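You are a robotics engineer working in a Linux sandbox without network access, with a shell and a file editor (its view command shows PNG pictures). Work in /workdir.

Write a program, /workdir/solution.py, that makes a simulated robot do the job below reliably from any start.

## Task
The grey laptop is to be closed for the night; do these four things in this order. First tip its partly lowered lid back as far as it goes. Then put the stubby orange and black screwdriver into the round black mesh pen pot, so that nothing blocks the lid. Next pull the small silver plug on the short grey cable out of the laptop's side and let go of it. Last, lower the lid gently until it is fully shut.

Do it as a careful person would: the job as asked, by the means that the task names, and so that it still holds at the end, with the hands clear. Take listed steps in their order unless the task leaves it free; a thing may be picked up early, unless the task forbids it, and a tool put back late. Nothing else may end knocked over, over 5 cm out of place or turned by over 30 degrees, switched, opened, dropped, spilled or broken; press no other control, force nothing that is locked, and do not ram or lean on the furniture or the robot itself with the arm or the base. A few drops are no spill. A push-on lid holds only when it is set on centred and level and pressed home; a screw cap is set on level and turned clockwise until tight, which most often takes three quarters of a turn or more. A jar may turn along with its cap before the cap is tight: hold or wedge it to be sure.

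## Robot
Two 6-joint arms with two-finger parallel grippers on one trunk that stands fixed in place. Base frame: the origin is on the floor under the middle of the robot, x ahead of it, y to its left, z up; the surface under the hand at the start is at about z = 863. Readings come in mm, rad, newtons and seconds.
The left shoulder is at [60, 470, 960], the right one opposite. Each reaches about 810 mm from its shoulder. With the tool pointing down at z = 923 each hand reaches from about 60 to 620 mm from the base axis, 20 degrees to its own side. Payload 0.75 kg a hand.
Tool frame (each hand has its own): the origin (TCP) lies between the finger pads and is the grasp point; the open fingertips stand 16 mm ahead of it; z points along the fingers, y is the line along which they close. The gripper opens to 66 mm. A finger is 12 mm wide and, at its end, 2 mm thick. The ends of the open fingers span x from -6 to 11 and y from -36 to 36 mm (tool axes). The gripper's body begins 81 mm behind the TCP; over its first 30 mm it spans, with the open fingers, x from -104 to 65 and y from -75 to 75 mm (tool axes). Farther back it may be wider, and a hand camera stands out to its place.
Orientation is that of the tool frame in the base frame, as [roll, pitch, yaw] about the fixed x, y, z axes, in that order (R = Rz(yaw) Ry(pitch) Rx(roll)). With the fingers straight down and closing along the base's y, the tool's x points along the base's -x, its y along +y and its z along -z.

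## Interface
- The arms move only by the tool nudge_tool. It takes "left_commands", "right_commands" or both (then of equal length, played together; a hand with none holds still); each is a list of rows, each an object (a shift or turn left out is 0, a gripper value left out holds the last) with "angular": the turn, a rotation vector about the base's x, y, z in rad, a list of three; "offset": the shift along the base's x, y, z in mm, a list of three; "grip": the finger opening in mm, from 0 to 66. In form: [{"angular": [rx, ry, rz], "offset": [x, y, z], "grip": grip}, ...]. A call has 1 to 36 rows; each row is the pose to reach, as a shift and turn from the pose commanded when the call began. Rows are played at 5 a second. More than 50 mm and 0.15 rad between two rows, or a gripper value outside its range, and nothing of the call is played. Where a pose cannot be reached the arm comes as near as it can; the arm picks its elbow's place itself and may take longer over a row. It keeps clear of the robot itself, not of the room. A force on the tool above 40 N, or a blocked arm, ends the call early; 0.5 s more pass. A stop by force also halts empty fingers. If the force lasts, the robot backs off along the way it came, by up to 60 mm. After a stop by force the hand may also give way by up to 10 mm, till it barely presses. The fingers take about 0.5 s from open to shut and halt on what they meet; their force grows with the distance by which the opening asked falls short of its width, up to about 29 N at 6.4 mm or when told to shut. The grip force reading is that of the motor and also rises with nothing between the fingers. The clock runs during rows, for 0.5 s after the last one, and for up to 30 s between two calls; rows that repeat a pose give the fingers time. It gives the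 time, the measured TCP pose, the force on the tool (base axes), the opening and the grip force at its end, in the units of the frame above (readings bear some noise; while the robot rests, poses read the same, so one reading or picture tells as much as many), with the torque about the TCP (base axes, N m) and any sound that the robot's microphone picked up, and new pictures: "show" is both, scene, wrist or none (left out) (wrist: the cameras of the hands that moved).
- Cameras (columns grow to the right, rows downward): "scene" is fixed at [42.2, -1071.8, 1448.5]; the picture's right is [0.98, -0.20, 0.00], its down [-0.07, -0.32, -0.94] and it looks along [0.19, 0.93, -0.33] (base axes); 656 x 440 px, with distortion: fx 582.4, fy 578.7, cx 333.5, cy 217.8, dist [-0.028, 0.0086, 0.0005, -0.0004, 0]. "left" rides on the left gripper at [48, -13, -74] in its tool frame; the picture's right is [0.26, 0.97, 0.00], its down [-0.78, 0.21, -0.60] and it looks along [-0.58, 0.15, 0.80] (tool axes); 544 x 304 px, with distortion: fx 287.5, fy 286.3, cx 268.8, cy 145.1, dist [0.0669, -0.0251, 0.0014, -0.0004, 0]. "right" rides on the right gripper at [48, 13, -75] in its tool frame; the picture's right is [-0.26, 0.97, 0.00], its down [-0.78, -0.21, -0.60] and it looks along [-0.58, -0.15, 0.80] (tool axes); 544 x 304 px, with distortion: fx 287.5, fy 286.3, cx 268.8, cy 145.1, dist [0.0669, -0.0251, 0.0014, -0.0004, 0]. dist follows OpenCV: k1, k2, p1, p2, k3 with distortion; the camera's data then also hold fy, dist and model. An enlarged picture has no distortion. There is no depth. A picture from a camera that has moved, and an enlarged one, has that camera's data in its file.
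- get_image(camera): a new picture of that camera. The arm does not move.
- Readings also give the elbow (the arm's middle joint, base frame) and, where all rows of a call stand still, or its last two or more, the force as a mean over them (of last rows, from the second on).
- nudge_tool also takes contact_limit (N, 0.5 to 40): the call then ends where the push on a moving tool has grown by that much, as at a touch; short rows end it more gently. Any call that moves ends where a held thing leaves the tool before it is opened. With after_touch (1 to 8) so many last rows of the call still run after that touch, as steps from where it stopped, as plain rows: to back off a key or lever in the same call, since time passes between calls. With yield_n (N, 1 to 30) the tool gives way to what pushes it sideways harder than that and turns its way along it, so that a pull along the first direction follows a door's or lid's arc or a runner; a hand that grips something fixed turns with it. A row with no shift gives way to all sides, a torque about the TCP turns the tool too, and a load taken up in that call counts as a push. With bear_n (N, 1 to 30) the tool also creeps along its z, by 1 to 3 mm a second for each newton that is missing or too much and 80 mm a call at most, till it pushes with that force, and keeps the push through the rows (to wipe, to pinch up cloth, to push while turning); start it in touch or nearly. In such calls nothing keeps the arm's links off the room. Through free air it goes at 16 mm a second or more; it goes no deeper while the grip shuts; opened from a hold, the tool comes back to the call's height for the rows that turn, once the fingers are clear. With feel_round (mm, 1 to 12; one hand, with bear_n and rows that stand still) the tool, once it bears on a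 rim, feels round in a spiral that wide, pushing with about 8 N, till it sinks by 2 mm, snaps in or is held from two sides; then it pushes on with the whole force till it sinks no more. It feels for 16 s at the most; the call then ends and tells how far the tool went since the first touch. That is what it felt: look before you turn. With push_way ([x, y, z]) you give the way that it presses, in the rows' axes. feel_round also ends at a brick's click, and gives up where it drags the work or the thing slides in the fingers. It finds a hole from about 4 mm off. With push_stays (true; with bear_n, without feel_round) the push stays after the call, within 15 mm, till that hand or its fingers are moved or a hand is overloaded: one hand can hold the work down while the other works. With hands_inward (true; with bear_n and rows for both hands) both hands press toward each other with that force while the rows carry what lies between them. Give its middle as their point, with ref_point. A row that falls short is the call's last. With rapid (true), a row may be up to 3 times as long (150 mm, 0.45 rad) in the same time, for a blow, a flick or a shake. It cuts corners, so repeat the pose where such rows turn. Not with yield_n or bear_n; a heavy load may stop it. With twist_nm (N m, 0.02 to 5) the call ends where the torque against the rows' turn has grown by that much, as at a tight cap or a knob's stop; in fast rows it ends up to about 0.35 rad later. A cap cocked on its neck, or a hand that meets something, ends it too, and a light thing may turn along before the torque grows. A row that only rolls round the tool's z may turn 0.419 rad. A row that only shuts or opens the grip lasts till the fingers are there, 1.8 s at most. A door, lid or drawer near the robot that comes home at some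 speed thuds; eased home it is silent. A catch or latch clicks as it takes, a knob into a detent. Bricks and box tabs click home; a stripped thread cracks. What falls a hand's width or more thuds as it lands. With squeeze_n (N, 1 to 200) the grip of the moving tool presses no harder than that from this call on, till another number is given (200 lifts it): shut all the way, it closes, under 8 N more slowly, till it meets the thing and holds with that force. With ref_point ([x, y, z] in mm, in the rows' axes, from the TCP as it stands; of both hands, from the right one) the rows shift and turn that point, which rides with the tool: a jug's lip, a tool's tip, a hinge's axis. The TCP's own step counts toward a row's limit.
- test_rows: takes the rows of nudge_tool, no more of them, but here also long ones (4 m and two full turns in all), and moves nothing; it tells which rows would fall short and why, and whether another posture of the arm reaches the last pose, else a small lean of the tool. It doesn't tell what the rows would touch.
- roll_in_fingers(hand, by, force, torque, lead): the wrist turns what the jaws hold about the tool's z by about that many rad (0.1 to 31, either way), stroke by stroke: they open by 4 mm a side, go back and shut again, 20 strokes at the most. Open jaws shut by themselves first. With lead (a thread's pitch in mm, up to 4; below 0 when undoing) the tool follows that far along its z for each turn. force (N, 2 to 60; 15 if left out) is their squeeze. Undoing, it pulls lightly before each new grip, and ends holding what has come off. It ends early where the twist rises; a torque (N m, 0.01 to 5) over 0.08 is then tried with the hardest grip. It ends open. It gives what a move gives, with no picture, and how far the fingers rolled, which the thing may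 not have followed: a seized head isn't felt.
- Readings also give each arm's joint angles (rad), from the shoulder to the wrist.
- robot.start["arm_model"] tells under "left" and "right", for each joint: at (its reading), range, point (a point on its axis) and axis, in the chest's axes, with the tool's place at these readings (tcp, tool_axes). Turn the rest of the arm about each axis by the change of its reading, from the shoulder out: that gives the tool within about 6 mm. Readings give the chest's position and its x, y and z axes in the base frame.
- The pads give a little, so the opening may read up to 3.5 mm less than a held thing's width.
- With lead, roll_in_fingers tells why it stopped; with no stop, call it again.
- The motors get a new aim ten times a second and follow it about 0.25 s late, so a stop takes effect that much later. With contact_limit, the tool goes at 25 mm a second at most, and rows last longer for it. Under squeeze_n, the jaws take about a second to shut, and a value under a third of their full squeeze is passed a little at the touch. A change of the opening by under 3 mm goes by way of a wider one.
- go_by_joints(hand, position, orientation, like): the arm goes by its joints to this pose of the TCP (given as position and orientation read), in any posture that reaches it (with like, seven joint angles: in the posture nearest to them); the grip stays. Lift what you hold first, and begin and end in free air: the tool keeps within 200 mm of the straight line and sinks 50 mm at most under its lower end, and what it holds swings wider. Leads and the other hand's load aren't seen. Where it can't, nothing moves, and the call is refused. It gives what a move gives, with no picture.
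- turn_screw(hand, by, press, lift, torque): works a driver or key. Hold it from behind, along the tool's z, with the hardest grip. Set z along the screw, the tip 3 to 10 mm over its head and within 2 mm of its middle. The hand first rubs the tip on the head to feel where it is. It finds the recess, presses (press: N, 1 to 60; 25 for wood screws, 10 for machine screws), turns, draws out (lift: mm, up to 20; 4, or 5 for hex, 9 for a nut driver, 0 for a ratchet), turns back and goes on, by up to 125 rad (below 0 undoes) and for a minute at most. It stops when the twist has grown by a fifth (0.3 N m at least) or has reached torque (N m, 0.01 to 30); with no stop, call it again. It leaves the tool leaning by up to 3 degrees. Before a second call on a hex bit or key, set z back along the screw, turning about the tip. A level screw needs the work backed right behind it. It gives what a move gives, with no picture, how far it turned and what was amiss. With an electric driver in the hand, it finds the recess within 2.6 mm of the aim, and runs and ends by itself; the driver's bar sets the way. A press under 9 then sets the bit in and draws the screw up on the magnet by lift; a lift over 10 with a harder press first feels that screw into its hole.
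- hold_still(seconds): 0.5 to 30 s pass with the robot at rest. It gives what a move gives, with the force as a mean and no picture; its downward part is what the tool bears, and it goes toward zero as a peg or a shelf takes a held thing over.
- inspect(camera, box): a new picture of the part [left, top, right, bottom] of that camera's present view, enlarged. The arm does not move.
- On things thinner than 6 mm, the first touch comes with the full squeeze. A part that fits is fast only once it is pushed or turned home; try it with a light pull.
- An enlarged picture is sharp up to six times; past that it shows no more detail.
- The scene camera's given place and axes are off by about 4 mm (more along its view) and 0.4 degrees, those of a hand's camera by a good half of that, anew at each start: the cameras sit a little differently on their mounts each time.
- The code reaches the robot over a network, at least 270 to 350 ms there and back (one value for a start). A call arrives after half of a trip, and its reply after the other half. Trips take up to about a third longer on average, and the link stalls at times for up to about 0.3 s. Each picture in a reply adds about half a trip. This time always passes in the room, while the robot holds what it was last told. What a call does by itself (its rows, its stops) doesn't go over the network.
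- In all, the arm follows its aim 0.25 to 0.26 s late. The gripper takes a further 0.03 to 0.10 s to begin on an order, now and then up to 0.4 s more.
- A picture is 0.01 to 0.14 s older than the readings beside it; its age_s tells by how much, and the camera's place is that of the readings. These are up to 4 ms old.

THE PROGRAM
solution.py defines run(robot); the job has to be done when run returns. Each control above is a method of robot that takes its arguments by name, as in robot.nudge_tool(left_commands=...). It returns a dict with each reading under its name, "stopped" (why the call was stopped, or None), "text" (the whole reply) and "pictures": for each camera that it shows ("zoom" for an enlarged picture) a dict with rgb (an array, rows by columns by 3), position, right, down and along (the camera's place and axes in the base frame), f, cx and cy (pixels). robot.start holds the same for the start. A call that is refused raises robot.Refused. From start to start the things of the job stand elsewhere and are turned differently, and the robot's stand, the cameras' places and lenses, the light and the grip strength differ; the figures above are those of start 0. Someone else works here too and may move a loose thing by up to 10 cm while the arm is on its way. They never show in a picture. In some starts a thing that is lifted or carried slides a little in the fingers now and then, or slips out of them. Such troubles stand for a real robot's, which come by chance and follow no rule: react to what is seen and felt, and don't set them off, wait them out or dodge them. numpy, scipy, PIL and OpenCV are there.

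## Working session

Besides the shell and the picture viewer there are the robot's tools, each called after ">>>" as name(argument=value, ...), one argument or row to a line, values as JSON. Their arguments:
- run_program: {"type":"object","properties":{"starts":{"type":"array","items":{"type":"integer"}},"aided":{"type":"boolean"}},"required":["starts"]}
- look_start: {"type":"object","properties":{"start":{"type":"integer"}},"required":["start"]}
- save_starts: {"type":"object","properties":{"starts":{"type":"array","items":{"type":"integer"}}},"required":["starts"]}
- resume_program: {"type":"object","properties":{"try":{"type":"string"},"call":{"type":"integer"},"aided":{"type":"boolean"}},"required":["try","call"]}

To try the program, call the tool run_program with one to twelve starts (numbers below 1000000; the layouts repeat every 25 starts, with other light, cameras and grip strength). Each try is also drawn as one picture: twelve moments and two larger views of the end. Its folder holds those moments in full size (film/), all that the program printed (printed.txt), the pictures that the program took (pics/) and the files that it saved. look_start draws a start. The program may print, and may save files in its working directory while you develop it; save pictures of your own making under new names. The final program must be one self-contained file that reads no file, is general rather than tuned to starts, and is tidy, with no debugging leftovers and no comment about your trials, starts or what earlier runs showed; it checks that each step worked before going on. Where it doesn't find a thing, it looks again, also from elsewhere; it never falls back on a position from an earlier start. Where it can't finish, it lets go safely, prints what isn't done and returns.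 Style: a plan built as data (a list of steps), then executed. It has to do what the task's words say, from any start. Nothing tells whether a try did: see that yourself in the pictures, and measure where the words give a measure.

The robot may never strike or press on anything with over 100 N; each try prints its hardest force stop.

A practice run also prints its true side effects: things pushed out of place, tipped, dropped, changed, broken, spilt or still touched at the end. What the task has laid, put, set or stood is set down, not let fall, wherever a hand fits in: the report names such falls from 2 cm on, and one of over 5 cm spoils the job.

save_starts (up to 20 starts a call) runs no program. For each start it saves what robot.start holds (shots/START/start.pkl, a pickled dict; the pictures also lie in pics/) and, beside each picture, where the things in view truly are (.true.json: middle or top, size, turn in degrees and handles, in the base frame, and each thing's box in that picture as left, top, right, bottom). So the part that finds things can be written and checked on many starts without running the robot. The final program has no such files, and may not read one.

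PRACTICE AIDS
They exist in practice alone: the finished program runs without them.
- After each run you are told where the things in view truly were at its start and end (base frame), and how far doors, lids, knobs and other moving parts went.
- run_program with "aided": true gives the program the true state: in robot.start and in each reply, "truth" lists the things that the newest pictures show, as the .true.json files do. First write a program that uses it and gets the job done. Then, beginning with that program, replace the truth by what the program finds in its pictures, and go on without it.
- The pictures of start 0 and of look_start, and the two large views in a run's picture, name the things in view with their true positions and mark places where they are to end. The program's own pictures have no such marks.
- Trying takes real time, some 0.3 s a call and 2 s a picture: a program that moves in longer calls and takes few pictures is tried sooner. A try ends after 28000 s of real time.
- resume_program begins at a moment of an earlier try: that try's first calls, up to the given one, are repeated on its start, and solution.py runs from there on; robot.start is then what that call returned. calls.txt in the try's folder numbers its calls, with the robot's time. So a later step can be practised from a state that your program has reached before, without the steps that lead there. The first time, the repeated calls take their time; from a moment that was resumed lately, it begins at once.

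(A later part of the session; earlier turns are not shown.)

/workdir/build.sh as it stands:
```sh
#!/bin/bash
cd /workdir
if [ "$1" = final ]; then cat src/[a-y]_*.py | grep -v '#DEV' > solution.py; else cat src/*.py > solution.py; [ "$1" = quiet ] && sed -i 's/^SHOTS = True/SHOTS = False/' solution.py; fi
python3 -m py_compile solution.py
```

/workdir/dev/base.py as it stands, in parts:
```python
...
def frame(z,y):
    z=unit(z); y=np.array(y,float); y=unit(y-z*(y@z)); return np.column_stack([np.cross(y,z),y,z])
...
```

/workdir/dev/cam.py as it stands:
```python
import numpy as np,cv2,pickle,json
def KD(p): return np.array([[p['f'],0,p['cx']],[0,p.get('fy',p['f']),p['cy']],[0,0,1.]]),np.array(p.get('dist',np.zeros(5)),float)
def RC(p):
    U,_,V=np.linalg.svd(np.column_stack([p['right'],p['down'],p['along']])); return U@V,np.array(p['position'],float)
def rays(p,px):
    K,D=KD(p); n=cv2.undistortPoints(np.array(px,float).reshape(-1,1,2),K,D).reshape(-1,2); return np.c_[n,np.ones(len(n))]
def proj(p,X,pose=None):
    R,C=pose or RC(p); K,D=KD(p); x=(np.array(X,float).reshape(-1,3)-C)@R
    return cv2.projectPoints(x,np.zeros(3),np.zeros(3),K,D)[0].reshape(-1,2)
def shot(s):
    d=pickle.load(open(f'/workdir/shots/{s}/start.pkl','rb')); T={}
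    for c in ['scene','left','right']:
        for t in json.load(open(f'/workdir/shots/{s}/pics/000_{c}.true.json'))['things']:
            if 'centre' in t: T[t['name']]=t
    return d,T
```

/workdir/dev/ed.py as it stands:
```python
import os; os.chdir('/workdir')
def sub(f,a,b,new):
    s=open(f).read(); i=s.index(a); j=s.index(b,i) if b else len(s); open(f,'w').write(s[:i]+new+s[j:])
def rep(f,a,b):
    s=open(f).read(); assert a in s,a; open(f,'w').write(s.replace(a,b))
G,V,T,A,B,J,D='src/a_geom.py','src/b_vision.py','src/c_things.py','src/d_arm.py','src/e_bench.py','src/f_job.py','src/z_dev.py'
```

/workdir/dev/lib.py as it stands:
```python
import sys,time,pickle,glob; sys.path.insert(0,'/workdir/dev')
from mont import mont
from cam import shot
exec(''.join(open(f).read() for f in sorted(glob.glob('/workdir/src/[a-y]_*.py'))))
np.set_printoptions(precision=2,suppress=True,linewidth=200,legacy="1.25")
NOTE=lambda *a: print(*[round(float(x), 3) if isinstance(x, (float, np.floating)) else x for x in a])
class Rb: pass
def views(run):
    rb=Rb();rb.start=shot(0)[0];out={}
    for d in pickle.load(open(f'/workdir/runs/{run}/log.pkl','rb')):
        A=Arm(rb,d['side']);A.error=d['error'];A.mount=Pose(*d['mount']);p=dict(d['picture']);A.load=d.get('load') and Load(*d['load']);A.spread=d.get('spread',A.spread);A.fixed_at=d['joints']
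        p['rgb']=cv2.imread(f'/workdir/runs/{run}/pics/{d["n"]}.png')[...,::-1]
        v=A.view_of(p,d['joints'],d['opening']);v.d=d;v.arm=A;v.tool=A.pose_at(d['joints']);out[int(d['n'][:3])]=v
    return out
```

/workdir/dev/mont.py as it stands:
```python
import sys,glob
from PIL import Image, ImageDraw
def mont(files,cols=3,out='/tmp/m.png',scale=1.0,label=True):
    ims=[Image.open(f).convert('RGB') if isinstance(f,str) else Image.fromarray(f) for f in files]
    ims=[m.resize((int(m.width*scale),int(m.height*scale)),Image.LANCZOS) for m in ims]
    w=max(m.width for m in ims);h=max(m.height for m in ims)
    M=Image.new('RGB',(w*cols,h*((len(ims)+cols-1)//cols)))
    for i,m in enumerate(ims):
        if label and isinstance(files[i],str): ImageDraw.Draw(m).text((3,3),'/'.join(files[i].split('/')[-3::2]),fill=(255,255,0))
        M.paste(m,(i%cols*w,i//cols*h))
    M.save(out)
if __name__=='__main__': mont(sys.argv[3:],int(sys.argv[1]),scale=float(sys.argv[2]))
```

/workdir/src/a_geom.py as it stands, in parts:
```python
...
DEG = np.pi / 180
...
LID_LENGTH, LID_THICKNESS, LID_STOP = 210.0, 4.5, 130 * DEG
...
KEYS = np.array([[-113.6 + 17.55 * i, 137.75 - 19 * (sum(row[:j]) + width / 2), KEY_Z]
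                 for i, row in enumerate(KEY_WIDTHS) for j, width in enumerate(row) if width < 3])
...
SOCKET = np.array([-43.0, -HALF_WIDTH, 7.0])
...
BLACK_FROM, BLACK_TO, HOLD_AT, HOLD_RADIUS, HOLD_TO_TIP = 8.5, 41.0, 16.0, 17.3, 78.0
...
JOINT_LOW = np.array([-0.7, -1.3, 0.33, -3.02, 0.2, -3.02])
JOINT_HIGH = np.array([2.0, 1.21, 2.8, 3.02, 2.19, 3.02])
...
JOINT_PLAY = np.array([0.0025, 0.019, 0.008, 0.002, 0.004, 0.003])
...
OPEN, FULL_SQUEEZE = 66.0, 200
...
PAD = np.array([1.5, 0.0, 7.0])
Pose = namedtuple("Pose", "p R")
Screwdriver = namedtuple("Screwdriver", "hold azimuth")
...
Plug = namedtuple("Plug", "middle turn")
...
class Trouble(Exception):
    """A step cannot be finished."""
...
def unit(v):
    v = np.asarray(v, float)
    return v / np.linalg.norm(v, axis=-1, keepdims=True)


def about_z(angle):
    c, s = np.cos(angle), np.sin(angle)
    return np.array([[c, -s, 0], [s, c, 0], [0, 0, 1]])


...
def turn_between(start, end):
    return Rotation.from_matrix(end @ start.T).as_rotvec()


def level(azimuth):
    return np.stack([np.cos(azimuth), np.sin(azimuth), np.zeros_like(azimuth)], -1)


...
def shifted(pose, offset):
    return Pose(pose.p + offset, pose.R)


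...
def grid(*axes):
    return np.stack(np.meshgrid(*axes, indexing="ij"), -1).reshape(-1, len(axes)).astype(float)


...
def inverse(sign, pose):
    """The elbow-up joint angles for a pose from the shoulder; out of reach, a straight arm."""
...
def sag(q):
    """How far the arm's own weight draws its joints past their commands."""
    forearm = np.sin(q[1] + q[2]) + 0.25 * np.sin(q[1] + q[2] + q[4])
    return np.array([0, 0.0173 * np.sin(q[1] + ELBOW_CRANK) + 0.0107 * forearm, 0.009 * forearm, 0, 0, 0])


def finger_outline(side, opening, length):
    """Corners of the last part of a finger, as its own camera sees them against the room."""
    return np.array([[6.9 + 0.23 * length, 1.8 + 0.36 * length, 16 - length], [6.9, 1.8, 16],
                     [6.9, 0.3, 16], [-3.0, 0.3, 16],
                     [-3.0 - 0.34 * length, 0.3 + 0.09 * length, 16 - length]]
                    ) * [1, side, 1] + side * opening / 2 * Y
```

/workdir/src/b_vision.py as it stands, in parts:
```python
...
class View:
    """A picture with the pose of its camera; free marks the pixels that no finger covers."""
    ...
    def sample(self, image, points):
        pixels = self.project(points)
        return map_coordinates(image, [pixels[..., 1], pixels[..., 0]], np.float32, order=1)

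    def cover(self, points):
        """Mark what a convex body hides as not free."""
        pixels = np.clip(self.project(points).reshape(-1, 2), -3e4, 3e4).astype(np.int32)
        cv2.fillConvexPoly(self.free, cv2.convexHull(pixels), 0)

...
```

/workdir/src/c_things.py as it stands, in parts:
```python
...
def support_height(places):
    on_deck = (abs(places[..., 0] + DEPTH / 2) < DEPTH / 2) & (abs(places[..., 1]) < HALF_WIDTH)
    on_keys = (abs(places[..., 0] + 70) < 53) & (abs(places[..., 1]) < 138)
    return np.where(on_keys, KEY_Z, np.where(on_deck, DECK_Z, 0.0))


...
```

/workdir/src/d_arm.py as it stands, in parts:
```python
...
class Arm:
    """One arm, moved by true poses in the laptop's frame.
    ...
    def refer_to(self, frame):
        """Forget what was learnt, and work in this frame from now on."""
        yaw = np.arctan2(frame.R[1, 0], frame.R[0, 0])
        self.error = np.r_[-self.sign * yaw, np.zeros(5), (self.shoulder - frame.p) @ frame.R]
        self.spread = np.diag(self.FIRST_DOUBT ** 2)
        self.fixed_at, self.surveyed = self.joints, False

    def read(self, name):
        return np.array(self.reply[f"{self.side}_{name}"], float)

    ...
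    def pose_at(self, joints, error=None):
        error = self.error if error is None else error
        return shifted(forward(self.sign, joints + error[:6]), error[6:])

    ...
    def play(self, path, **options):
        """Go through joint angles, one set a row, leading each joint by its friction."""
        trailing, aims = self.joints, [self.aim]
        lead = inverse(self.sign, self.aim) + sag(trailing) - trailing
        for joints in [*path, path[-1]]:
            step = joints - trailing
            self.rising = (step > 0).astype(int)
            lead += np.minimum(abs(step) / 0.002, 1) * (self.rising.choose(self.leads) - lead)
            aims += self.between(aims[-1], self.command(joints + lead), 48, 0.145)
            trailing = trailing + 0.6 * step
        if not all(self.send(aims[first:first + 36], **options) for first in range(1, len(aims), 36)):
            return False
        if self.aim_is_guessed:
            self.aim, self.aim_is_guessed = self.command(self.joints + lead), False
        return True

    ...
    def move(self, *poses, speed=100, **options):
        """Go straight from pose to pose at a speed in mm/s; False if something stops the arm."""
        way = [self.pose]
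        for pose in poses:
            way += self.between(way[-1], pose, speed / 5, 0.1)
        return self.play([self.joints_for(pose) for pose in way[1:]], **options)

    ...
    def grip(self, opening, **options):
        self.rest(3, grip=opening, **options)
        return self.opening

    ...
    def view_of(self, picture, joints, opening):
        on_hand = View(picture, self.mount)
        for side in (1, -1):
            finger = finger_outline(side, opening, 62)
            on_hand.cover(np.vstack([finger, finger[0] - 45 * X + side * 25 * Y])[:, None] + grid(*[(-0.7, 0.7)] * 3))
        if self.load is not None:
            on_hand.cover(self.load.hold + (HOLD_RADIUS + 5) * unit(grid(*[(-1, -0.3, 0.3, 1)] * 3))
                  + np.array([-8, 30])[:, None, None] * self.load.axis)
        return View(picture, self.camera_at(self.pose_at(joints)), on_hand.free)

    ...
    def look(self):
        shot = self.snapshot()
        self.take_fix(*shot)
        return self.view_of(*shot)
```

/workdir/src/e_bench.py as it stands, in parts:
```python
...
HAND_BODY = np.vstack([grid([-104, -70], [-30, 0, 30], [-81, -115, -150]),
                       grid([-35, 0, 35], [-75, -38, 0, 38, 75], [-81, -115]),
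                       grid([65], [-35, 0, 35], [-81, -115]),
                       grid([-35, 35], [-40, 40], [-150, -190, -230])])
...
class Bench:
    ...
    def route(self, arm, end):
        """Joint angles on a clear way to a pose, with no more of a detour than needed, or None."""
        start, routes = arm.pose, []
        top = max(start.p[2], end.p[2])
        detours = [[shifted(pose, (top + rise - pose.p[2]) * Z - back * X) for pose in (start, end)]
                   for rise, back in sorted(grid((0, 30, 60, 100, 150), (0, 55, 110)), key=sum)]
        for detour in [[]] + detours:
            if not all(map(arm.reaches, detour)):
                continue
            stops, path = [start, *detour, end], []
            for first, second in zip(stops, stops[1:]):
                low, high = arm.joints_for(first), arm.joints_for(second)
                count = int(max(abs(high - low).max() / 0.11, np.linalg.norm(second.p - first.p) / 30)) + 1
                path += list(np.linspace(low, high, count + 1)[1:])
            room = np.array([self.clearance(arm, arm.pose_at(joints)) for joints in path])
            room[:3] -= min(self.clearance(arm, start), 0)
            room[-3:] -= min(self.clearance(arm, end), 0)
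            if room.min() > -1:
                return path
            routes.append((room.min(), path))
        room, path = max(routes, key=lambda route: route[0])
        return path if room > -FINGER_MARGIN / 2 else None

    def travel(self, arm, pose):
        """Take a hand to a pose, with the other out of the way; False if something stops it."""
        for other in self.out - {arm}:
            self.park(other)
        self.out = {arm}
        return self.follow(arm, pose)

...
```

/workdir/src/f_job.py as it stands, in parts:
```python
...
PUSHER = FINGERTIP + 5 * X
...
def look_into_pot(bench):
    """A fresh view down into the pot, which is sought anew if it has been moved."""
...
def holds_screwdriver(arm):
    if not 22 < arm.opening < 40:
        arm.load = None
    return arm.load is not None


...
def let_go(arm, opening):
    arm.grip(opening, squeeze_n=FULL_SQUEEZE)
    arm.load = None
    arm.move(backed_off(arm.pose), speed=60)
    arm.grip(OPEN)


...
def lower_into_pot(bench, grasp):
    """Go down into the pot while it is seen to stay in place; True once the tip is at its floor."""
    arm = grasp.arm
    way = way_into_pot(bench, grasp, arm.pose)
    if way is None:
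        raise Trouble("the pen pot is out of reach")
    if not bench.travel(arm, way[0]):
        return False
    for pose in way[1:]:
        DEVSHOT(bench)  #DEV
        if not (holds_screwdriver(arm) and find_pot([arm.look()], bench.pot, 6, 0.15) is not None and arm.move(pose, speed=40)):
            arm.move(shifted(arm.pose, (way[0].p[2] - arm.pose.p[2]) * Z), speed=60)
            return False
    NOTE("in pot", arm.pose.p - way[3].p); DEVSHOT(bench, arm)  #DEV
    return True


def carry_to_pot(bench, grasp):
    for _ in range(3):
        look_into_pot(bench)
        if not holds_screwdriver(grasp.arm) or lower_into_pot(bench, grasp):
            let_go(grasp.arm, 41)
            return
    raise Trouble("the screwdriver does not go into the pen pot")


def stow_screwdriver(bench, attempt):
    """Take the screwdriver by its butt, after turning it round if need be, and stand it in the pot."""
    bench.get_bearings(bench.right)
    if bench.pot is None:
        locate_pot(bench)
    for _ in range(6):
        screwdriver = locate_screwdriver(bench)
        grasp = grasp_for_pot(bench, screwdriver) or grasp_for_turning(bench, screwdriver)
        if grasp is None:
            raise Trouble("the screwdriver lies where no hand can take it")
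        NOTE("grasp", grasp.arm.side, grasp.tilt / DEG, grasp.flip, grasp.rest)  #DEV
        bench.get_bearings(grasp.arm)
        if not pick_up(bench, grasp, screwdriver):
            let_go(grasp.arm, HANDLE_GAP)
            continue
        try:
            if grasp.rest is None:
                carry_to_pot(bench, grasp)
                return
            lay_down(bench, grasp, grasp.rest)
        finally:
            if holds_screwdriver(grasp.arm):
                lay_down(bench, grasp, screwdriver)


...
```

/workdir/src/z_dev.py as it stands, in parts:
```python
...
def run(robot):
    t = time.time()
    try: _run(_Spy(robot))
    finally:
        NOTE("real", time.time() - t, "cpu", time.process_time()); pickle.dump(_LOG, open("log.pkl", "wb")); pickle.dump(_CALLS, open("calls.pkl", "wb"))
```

View /tmp/m.png

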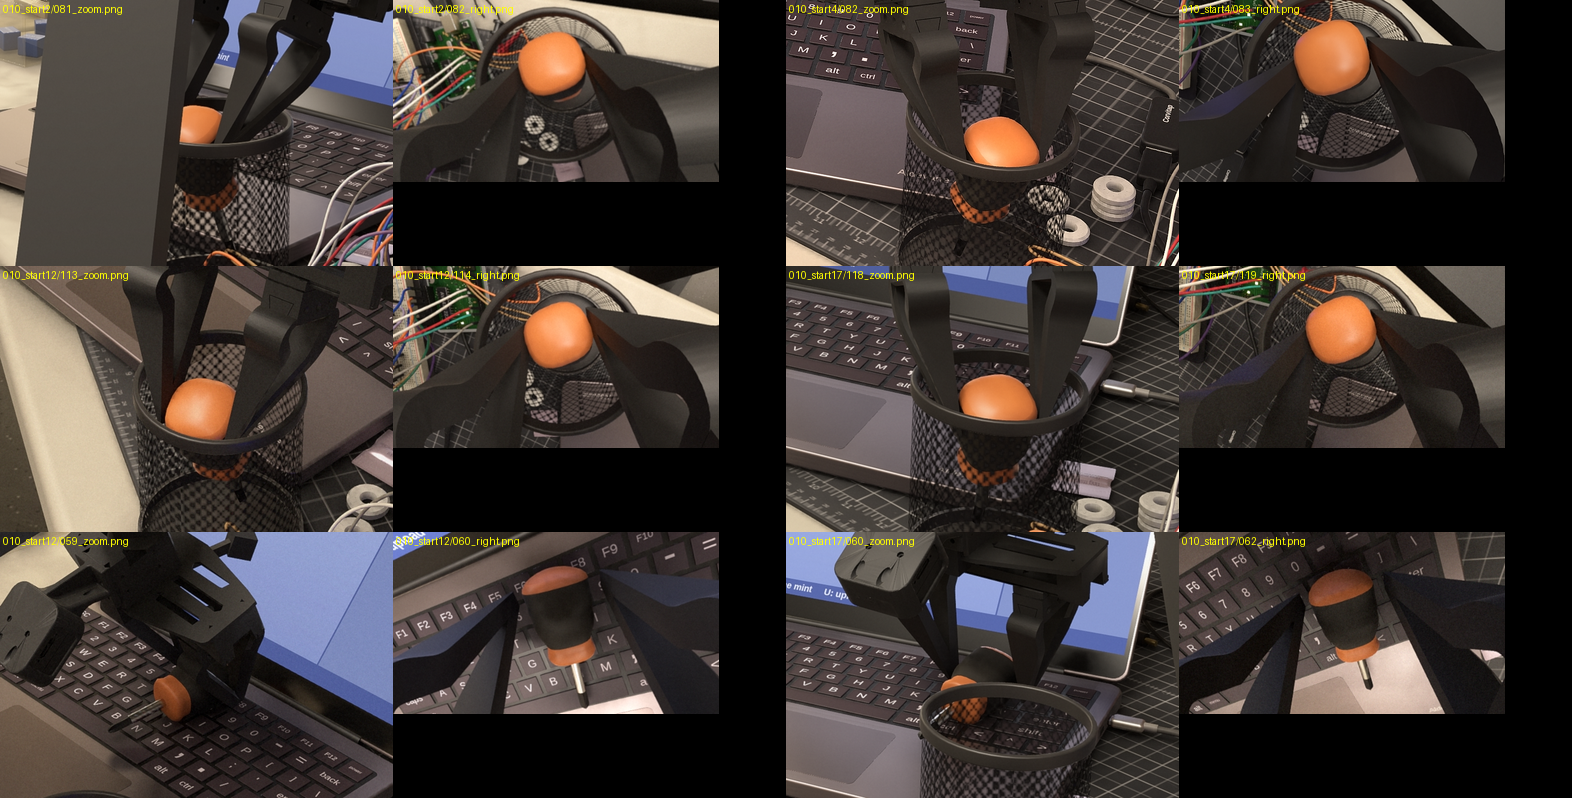

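```bash
cd /workdir && python3 - <<'E'
exec(open('/workdir/dev/ed.py').read())
sub(B,'        top = max(start.p[2], end.p[2])','            for first, second in zip','''        bottom = min(start.p[2], end.p[2])
        for rise, back in sorted(grid((0, 30, 60, 100, 150, 210), (0, 55, 110)), key=sum):
            detour = [shifted(pose, (bottom + rise - pose.p[2]) * Z - back * X)
                      for pose in (start, end) if rise + back > 0 and pose.p[2] <= bottom + rise]
            stops, path = [start, *filter(arm.reaches, detour), end], []
''')
E
cat > dev/fake.py <<'E'
import sys,traceback
exec(open('/workdir/dev/lib.py').read())
from multiprocessing import Pool
from collections import Counter
LOG=[]
def NOTE(*a): LOG.append(a)
def DEVSHOT(*a): pass
def DEVBENCH(b): W.bench=b
class Refused(Exception): pass
class Fake:
    Refused=Refused
    def __init__(s,i,mode):
        s.rng=rng=np.random.default_rng(i); s.start=shot(i%25)[0]; s.mode=mode
        s.frame=Pose(np.array([rng.choice([455,505]),rng.choice([16,66,116]),863.]),about_z(23*DEG))
        s.arms={k:Arm(s,k) for k in('left','right')}
        for A in s.arms.values():
            A.refer_to(s.frame);A.error[:6]+=rng.normal(size=6)*np.array([.5,.5,.8,2.5,1.5,1.5])*DEG;A.q=A.joints;A.w=66.
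        s.lid=70*DEG;s.pot=np.array([-259,-150,0.]);s.plug=SOCKET-11*Y;s.held=None;s.inpot=False;s.t=0;s.ev=[];s.moved=False
        while True:
            az=rng.uniform(-np.pi,np.pi); c=np.array([rng.uniform(-195,-45),rng.uniform(-130,130),30]); h=c-31*level(az)
            if h[0]<-25: break
        s.sd=Screwdriver(h,az); s.desc=[s.frame.p[:2],h[:2].round(),round(az/DEG)]
    def get_image(s,camera): return dict(pictures={camera:s.start['pictures'][camera]})
    def drop(s,A):
        P=A.pose_at(A.q);h=P.p+P.R@s.held[1];a=P.R@s.held[2];s.held=None
        if np.linalg.norm((h-s.pot)[:2])<30: s.inpot=True;s.sd=None;return
        az=np.arctan2(a[1],a[0])
        while min(np.linalg.norm((h+l*level(az)-s.pot)[:2])-r for l,r in((-8,17),(30,13),(55,3),(78,3)))<40: h=h+3*unit((h-s.pot)*[1,1,0])
        s.sd=Screwdriver(np.r_[h[:2],support_height(h)+17.3],az)
    def nudge_tool(s,**k):
        side='left' if 'left_commands' in k else 'right';A=s.arms[side];rows=k[side+'_commands'];base=prev=A.aim;stopped=None
        assert 1<=len(rows)<=36
        for r in rows:
            aim=Pose(base.p+r['offset'],Rotation.from_rotvec(r['angular']).as_matrix()@base.R)
            assert np.linalg.norm(aim.p-prev.p)<=50 and np.linalg.norm(turn_between(prev.R,aim.R))<=.15
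            A.aim=prev=aim;q=inverse(A.sign,aim)
            if np.any(q<[-3.05,-1.8,.21,-3.05,0.02,-3.05]) or np.any(q>[3.05,1.222,3.1,3.05,2.2,3.05]): s.ev.append('limit')
            if abs(q-A.q).max()>.5: s.ev.append('jump')
            q=q+sag(q);A.q=np.clip(A.q,q-JOINT_PLAY,q+JOINT_PLAY);P=A.pose_at(A.q);s.t+=.2
            pts=P.p+np.vstack([HAND_BODY,*[finger_outline(sd,A.w,l) for sd in(1,-1) for l in (20,40,65)]])@P.R.T
            if np.any((np.hypot(*(pts-s.pot).T[:2])<42)&(pts[:,2]<98)) and np.linalg.norm((P.p-s.pot)[:2])>30: s.ev.append('hitpot')
            if 'pot' in s.mode and not s.moved and np.linalg.norm(P.p-s.pot-50*Z)<s.rng.uniform(100,220):
                s.moved=True
                while True:
                    p=s.pot+s.rng.uniform(30,100)*level(s.rng.uniform(0,6.3))
                    if np.hypot(max(-213-p[0],0),max(-150-p[1],0))>43 and (s.frame.R@p)[0]>-215 and p[1]>-215: break
                s.pot=p;s.desc.append(p.round())
            if side=='left' and A.w<3: t=P.p+P.R@PUSHER;s.lid=min(max(s.lid,np.arctan2(t[2]-14,-t[0])),LID_STOP) if np.hypot(t[0],t[2]-14)<205 else s.lid
            if side=='left' and s.inpot and P.p[2]<45: s.lid=0
            if 'grip' in r:
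                A.w=r['grip']
                if A.w==0 and s.held: A.w=35.
                elif A.w==0 and s.sd and np.linalg.norm(P.p+P.R@PAD-s.sd.hold)<8: A.w=35.;s.held=(A,(s.sd.hold-P.p)@P.R,level(s.sd.azimuth)@P.R)
                elif A.w==0 and np.linalg.norm(P.p-s.plug)<15: A.w=10.;s.plug=s.plug-28*Y
                elif s.held and s.held[0] is A: s.drop(A)
            elif s.held and 'slip' in s.mode and 'slip' not in s.ev and s.rng.random()<.03:
                s.drop(A);A.w=0.;stopped='slip';s.ev.append('slip');s.desc.append(s.sd and (s.sd.hold.round(),round(s.sd.azimuth/DEG)));break
        s.t+=.8;o=dict(stopped=stopped,pictures=s.start['pictures'])
        for n,A in s.arms.items(): o[n+'_joint angles']=np.insert(A.q,2,0).round(3);o[n+'_grip_width']=A.w
        s.last=s.arms[side]
        return o
def vis(v,p): return v.sample(v.free,np.array([p]))[0]>.5
def find_laptop(v,s): return Pose(W.frame.p+W.rng.normal(size=3)*[6,6,0],W.frame.R),W.lid
def fit_mount(p,m): return m
def _fix(self,pic,j,o):
    T=W.arms[self.side];T.load=self.load;v=T.view_of(pic,j,o)
    if W.lid<.3 or (v.sample(v.free,KEYS)>.5).sum()<16: return 0
    self.error=T.error.copy();return 50
Arm.take_fix=_fix
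def lid_angle(v): return W.lid if W.lid>.3 else None
def find_pot(vs,a,r,n=0): return W.pot.copy() if abs((W.pot-a)[:2]).max()<=r and sum(vis(v,W.pot+96*Z+38*level(t)) for v in vs for t in np.arange(12)*np.pi/6)>=(3 if n else 7) else None
def find_screwdriver(vs,e=None): return W.sd if W.sd and not W.held and any(vis(v,W.sd.hold-12*level(W.sd.azimuth)) for v in vs) else None
def find_load(v,l): return l
def orange_in_pot(v,p): return 600*W.inpot
def find_plug(v): return Plug(W.plug,0.) if vis(v,W.plug) else None
def one(i):
    global W,print
    W=Fake(i,sys.argv[2]);LOG.clear();msg=[];pr=print;print=lambda *a:msg.append(a[0][:60])
    try: run(W)
    except Exception: msg.append(traceback.format_exc()[-500:])
    print=pr
    tr=[l[1].strip().split('\n')[-1] for l in LOG if l[0]=='TROUBLE']; ff=sum(l[0]=='first fixes' and not l[2] for l in LOG)
    ok=W.inpot and W.lid==0 and W.plug[1]<-170
    return i,W.desc,(bool(ok),tuple(sorted(set(W.ev))),tuple(tr[:1]),tuple(msg),ff),W.t
if __name__=='__main__':
    R=Pool().map(one,range(int(sys.argv[1])))
    for k,n in Counter(r[2] for r in R).most_common():
        print(n,k); 
        if not k[0] or set(k[1])-{'slip'} or k[2]: [print('     ',r[0],*r[1]) for r in [r for r in R if r[2]==k][:5]]
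    print('time',np.percentile([r[3] for r in R],[0,50,100]))
E
export OMP_NUM_THREADS=1; time python3 dev/fake.py 150 none; python3 dev/fake.py 150 pot;  python3 dev/fake.py 150 slip
```

```text
101 (False, (), ('Trouble: the screwdriver does not go into the pen pot',), ('Stopped: the screwdriver does not go into the pen pot. Not d',), 0)
      0 [505.  66.] [-55. -78.] -168
      1 [455.  66.] [-142.  -42.] 104
      4 [505. 116.] [-40. -64.] 104
      5 [505. 116.] [-30.  84.] 171
      6 [455.  66.] [-181. -106.] 103
46 (True, (), (), (), 0)
3 (True, (), ('Trouble: the screwdriver does not go into the pen pot',), (), 0)
      44 [505.  16.] [ -60. -139.] 154
      100 [505. 116.] [-132.   -6.] 29
      138 [505.  66.] [-128.  -51.] -57
time [176.6 250.4 317.8]
88 (False, (), ('Trouble: the screwdriver does not go into the pen pot',), ('Stopped: the screwdriver does not go into the pen pot. Not d',), 0)
      0 [505.  66.] [-55. -78.] -168 [-302. -180.    0.]
      1 [455.  66.] [-142.  -42.] 104 [-309. -182.    0.]
      4 [505. 116.] [-40. -64.] 104 [-240. -198.    0.]
      5 [505. 116.] [-30.  84.] 171 [-287. -186.    0.]
      9 [455. 116.] [-32.  47.] 119 [-244. -196.    0.]
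57 (True, (), (), (), 0)
3 (True, (), ('Trouble: the screwdriver does not go into the pen pot',), (), 0)
      7 [505.  66.] [-148.   24.] -20 [-304. -182.    0.]
      54 [455.  16.] [-65.  -2.] -118 [-294. -182.    0.]
      110 [505. 116.] [-142.   13.] 49 [-284. -201.    0.]
2 (False, (), (), ('Stopped: the check kept failing. Not done: put the screwdriv',), 0)
      125 [455. 116.] [-146. -146.] 104 [-275. -183.    0.]
      145 [505.  66.] [-215.  -21.] 50 [-265. -114.    0.]
time [ 176.4  235.4 1137.4]
72 (False, ('slip',), ('Trouble: the screwdriver does not go into the pen pot',), ('Stopped: the screwdriver does not go into the pen pot. Not d',), 0)
      0 [505.  66.] [-55. -78.] -168 (array([-55., -78.,  31.]), -168)
      5 [505. 116.] [-30.  84.] 171 (array([-30.,  85.,  31.]), 171)
      6 [455.  66.] [-181. -106.] 103 (array([-178.,   50.,   29.]), 60)
      8 [505.  16.] [-62.   9.] -110 (array([-62.,   9.,  31.]), -110)
      9 [455. 116.] [-32.  47.] 119 (array([-178.,   85.,   29.]), 60)
33 (True, ('slip',), (), (), 0)
15 (True, ('limit', 'slip'), (), (), 0)
      2 [505.  16.] [-147.    8.] 61 None
      26 [505.  66.] [-195.  -67.] 7 (array([-210.,   31.,   29.]), 61)
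      31 [505. 116.] [-124.  -73.] -104 None
      33 [505.  66.] [-210.   97.] -57 (array([-216.,   65.,   17.]), 57)
      46 [505. 116.] [-112.  -26.] -142 (array([-232.,   48.,   17.]), 55)
10 (False, ('limit', 'slip'), ('Trouble: the screwdriver does not go into the pen pot',), ('Stopped: the screwdriver does not go into the pen pot. Not d',), 0)
      25 [505.  16.] [-166.  -19.] 103 (array([-200.,  -13.,   29.]), 89)
      38 [455.  66.] [-166.  -29.] 9 (array([-187.,   52.,   29.]), 60)
      42 [455. 116.] [-115.  -99.] 116 (array([-293.,  -62.,   17.]), 34)
      44 [505.  16.] [ -60. -139.] 154 (array([-186.,   85.,   29.]), 60)
      45 [505.  66.] [-81. -14.] 10 (array([-281.,  -32.,   17.]), 25)
7 (True, (), (), (), 0)
3 (False, ('limit', 'slip'), ('Trouble: the screwdriver lies where no hand can take it',), ('Stopped: the screwdriver lies where no hand can take it. Not',), 0)
      1 [455.  66.] [-142.  -42.] 104 (array([-282.,  -86.,   17.]), 30)
      19 [505.  66.] [-111.   11.] 41 (array([-282.,  -97.,   17.]), 19)
      29 [505.  16.] [ -80. -105.] 130 (array([-278.,  -94.,   17.]), 17)
3 (False, ('slip',), ('Trouble: the screwdriver does not go into the pen pot',), ('Stopped: the screwdriver is not to be seen. Not done: put th',), 0)
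      4 [505. 116.] [-40. -64.] 104 None
      110 [505. 116.] [-142.   13.] 49 None
      136 [505.  16.] [-138.   33.] 0 None
3 (True, ('limit', 'slip'), ('Trouble: the screwdriver does not go into the pen pot',), (), 0)
      7 [505.  66.] [-148.   24.] -20 (array([-175.,   -2.,   29.]), -18)
      41 [505. 116.] [-134.  137.] -25 None
      104 [505. 116.] [-148.  -32.] 117 None
1 (False, ('slip',), ('Trouble: the screwdriver does not go into the pen pot',), ('Stopped: the screwdriver lies where no hand can take it. Not',), 0)
      10 [505. 116.] [-70.  82.] 91 (array([-311., -111.,   17.]), 19)
1 (False, ('limit', 'slip'), ('Trouble: the left arm has no clear way',), ('Stopped: the left arm has no clear way. Not done: put the sc',), 0)
      13 [505. 116.] [-101.  -12.] -22 (array([-238.,  -82.,   17.]), -152)
1 (True, ('slip',), ('Trouble: the screwdriver does not go into the pen pot',), (), 0)
      24 [455.  16.] [ -95. -149.] 109 (array([-184.,   72.,   29.]), 59)
1 (False, ('limit', 'slip'), ('Trouble: the screwdriver does not go into the pen pot',), ('Stopped: the check kept failing. Not done: put the screwdriv',), 0)
      28 [505. 116.] [-103.   60.] -116 (array([-306.,  -42.,   17.]), 29)
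time [176.8 263.3 649.4]
real	1m47.894s
user	3m13.166s
sys	0m0.345s
```

```bash
cd /workdir && python3 - <<'E'
exec(open('/workdir/dev/ed.py').read())
sub(A,'            on_hand.cover(self.load.hold','        return View(picture, self.camera_at','''            spokes = np.arange(16)[:, None] * np.pi / 8
            ring = (HOLD_RADIUS + 2.5) * (np.cos(spokes) * Y + np.sin(spokes) * np.cross(self.load.axis, Y))
            on_hand.cover([self.load.hold + length * self.load.axis + ring for length in (-12, 35)])
''')
rep(A,'for joints in [*path, path[-1]]:','for joints in np.clip([*path, path[-1]], JOINT_LOW, JOINT_HIGH):')
sub(J,'    if not bench.travel(arm, way[0]):','def stow_screwdriver','''    if not bench.travel(arm, way[0]):
        return False
    for pose in way[1:-1]:
        if not arm.move(pose, speed=60) or find_pot([arm.look()], bench.pot, 6, 0.15) is None:
            break
        DEVSHOT(bench)  #DEV
    else:
        if arm.move(way[-1], speed=40):
            NOTE("in pot", arm.pose.p - way[3].p); DEVSHOT(bench, arm)  #DEV
            return True
    arm.move(shifted(arm.pose, (way[0].p[2] - arm.pose.p[2]) * Z), speed=60)
    return False


def carry_to_pot(bench, grasp):
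    for _ in range(3):
        if lower_into_pot(bench, grasp):
            return let_go(grasp.arm, 41)
        if holds_screwdriver(grasp.arm):
            look_into_pot(bench)
        if not holds_screwdriver(grasp.arm):
            return grasp.arm.grip(OPEN)
    raise Trouble("the screwdriver does not go into the pen pot")


''')
E
./build.sh; export OMP_NUM_THREADS=1; python3 dev/fake.py 40 none
```

```text
39 (True, (), (), (), 0)
1 (False, (), ('Trouble: the screwdriver does not go into the pen pot',), ('Stopped: the screwdriver does not go into the pen pot. Not d',), 0)
      13 [505. 116.] [-101.  -12.] -22
time [172.2 217.6 258.6]
```

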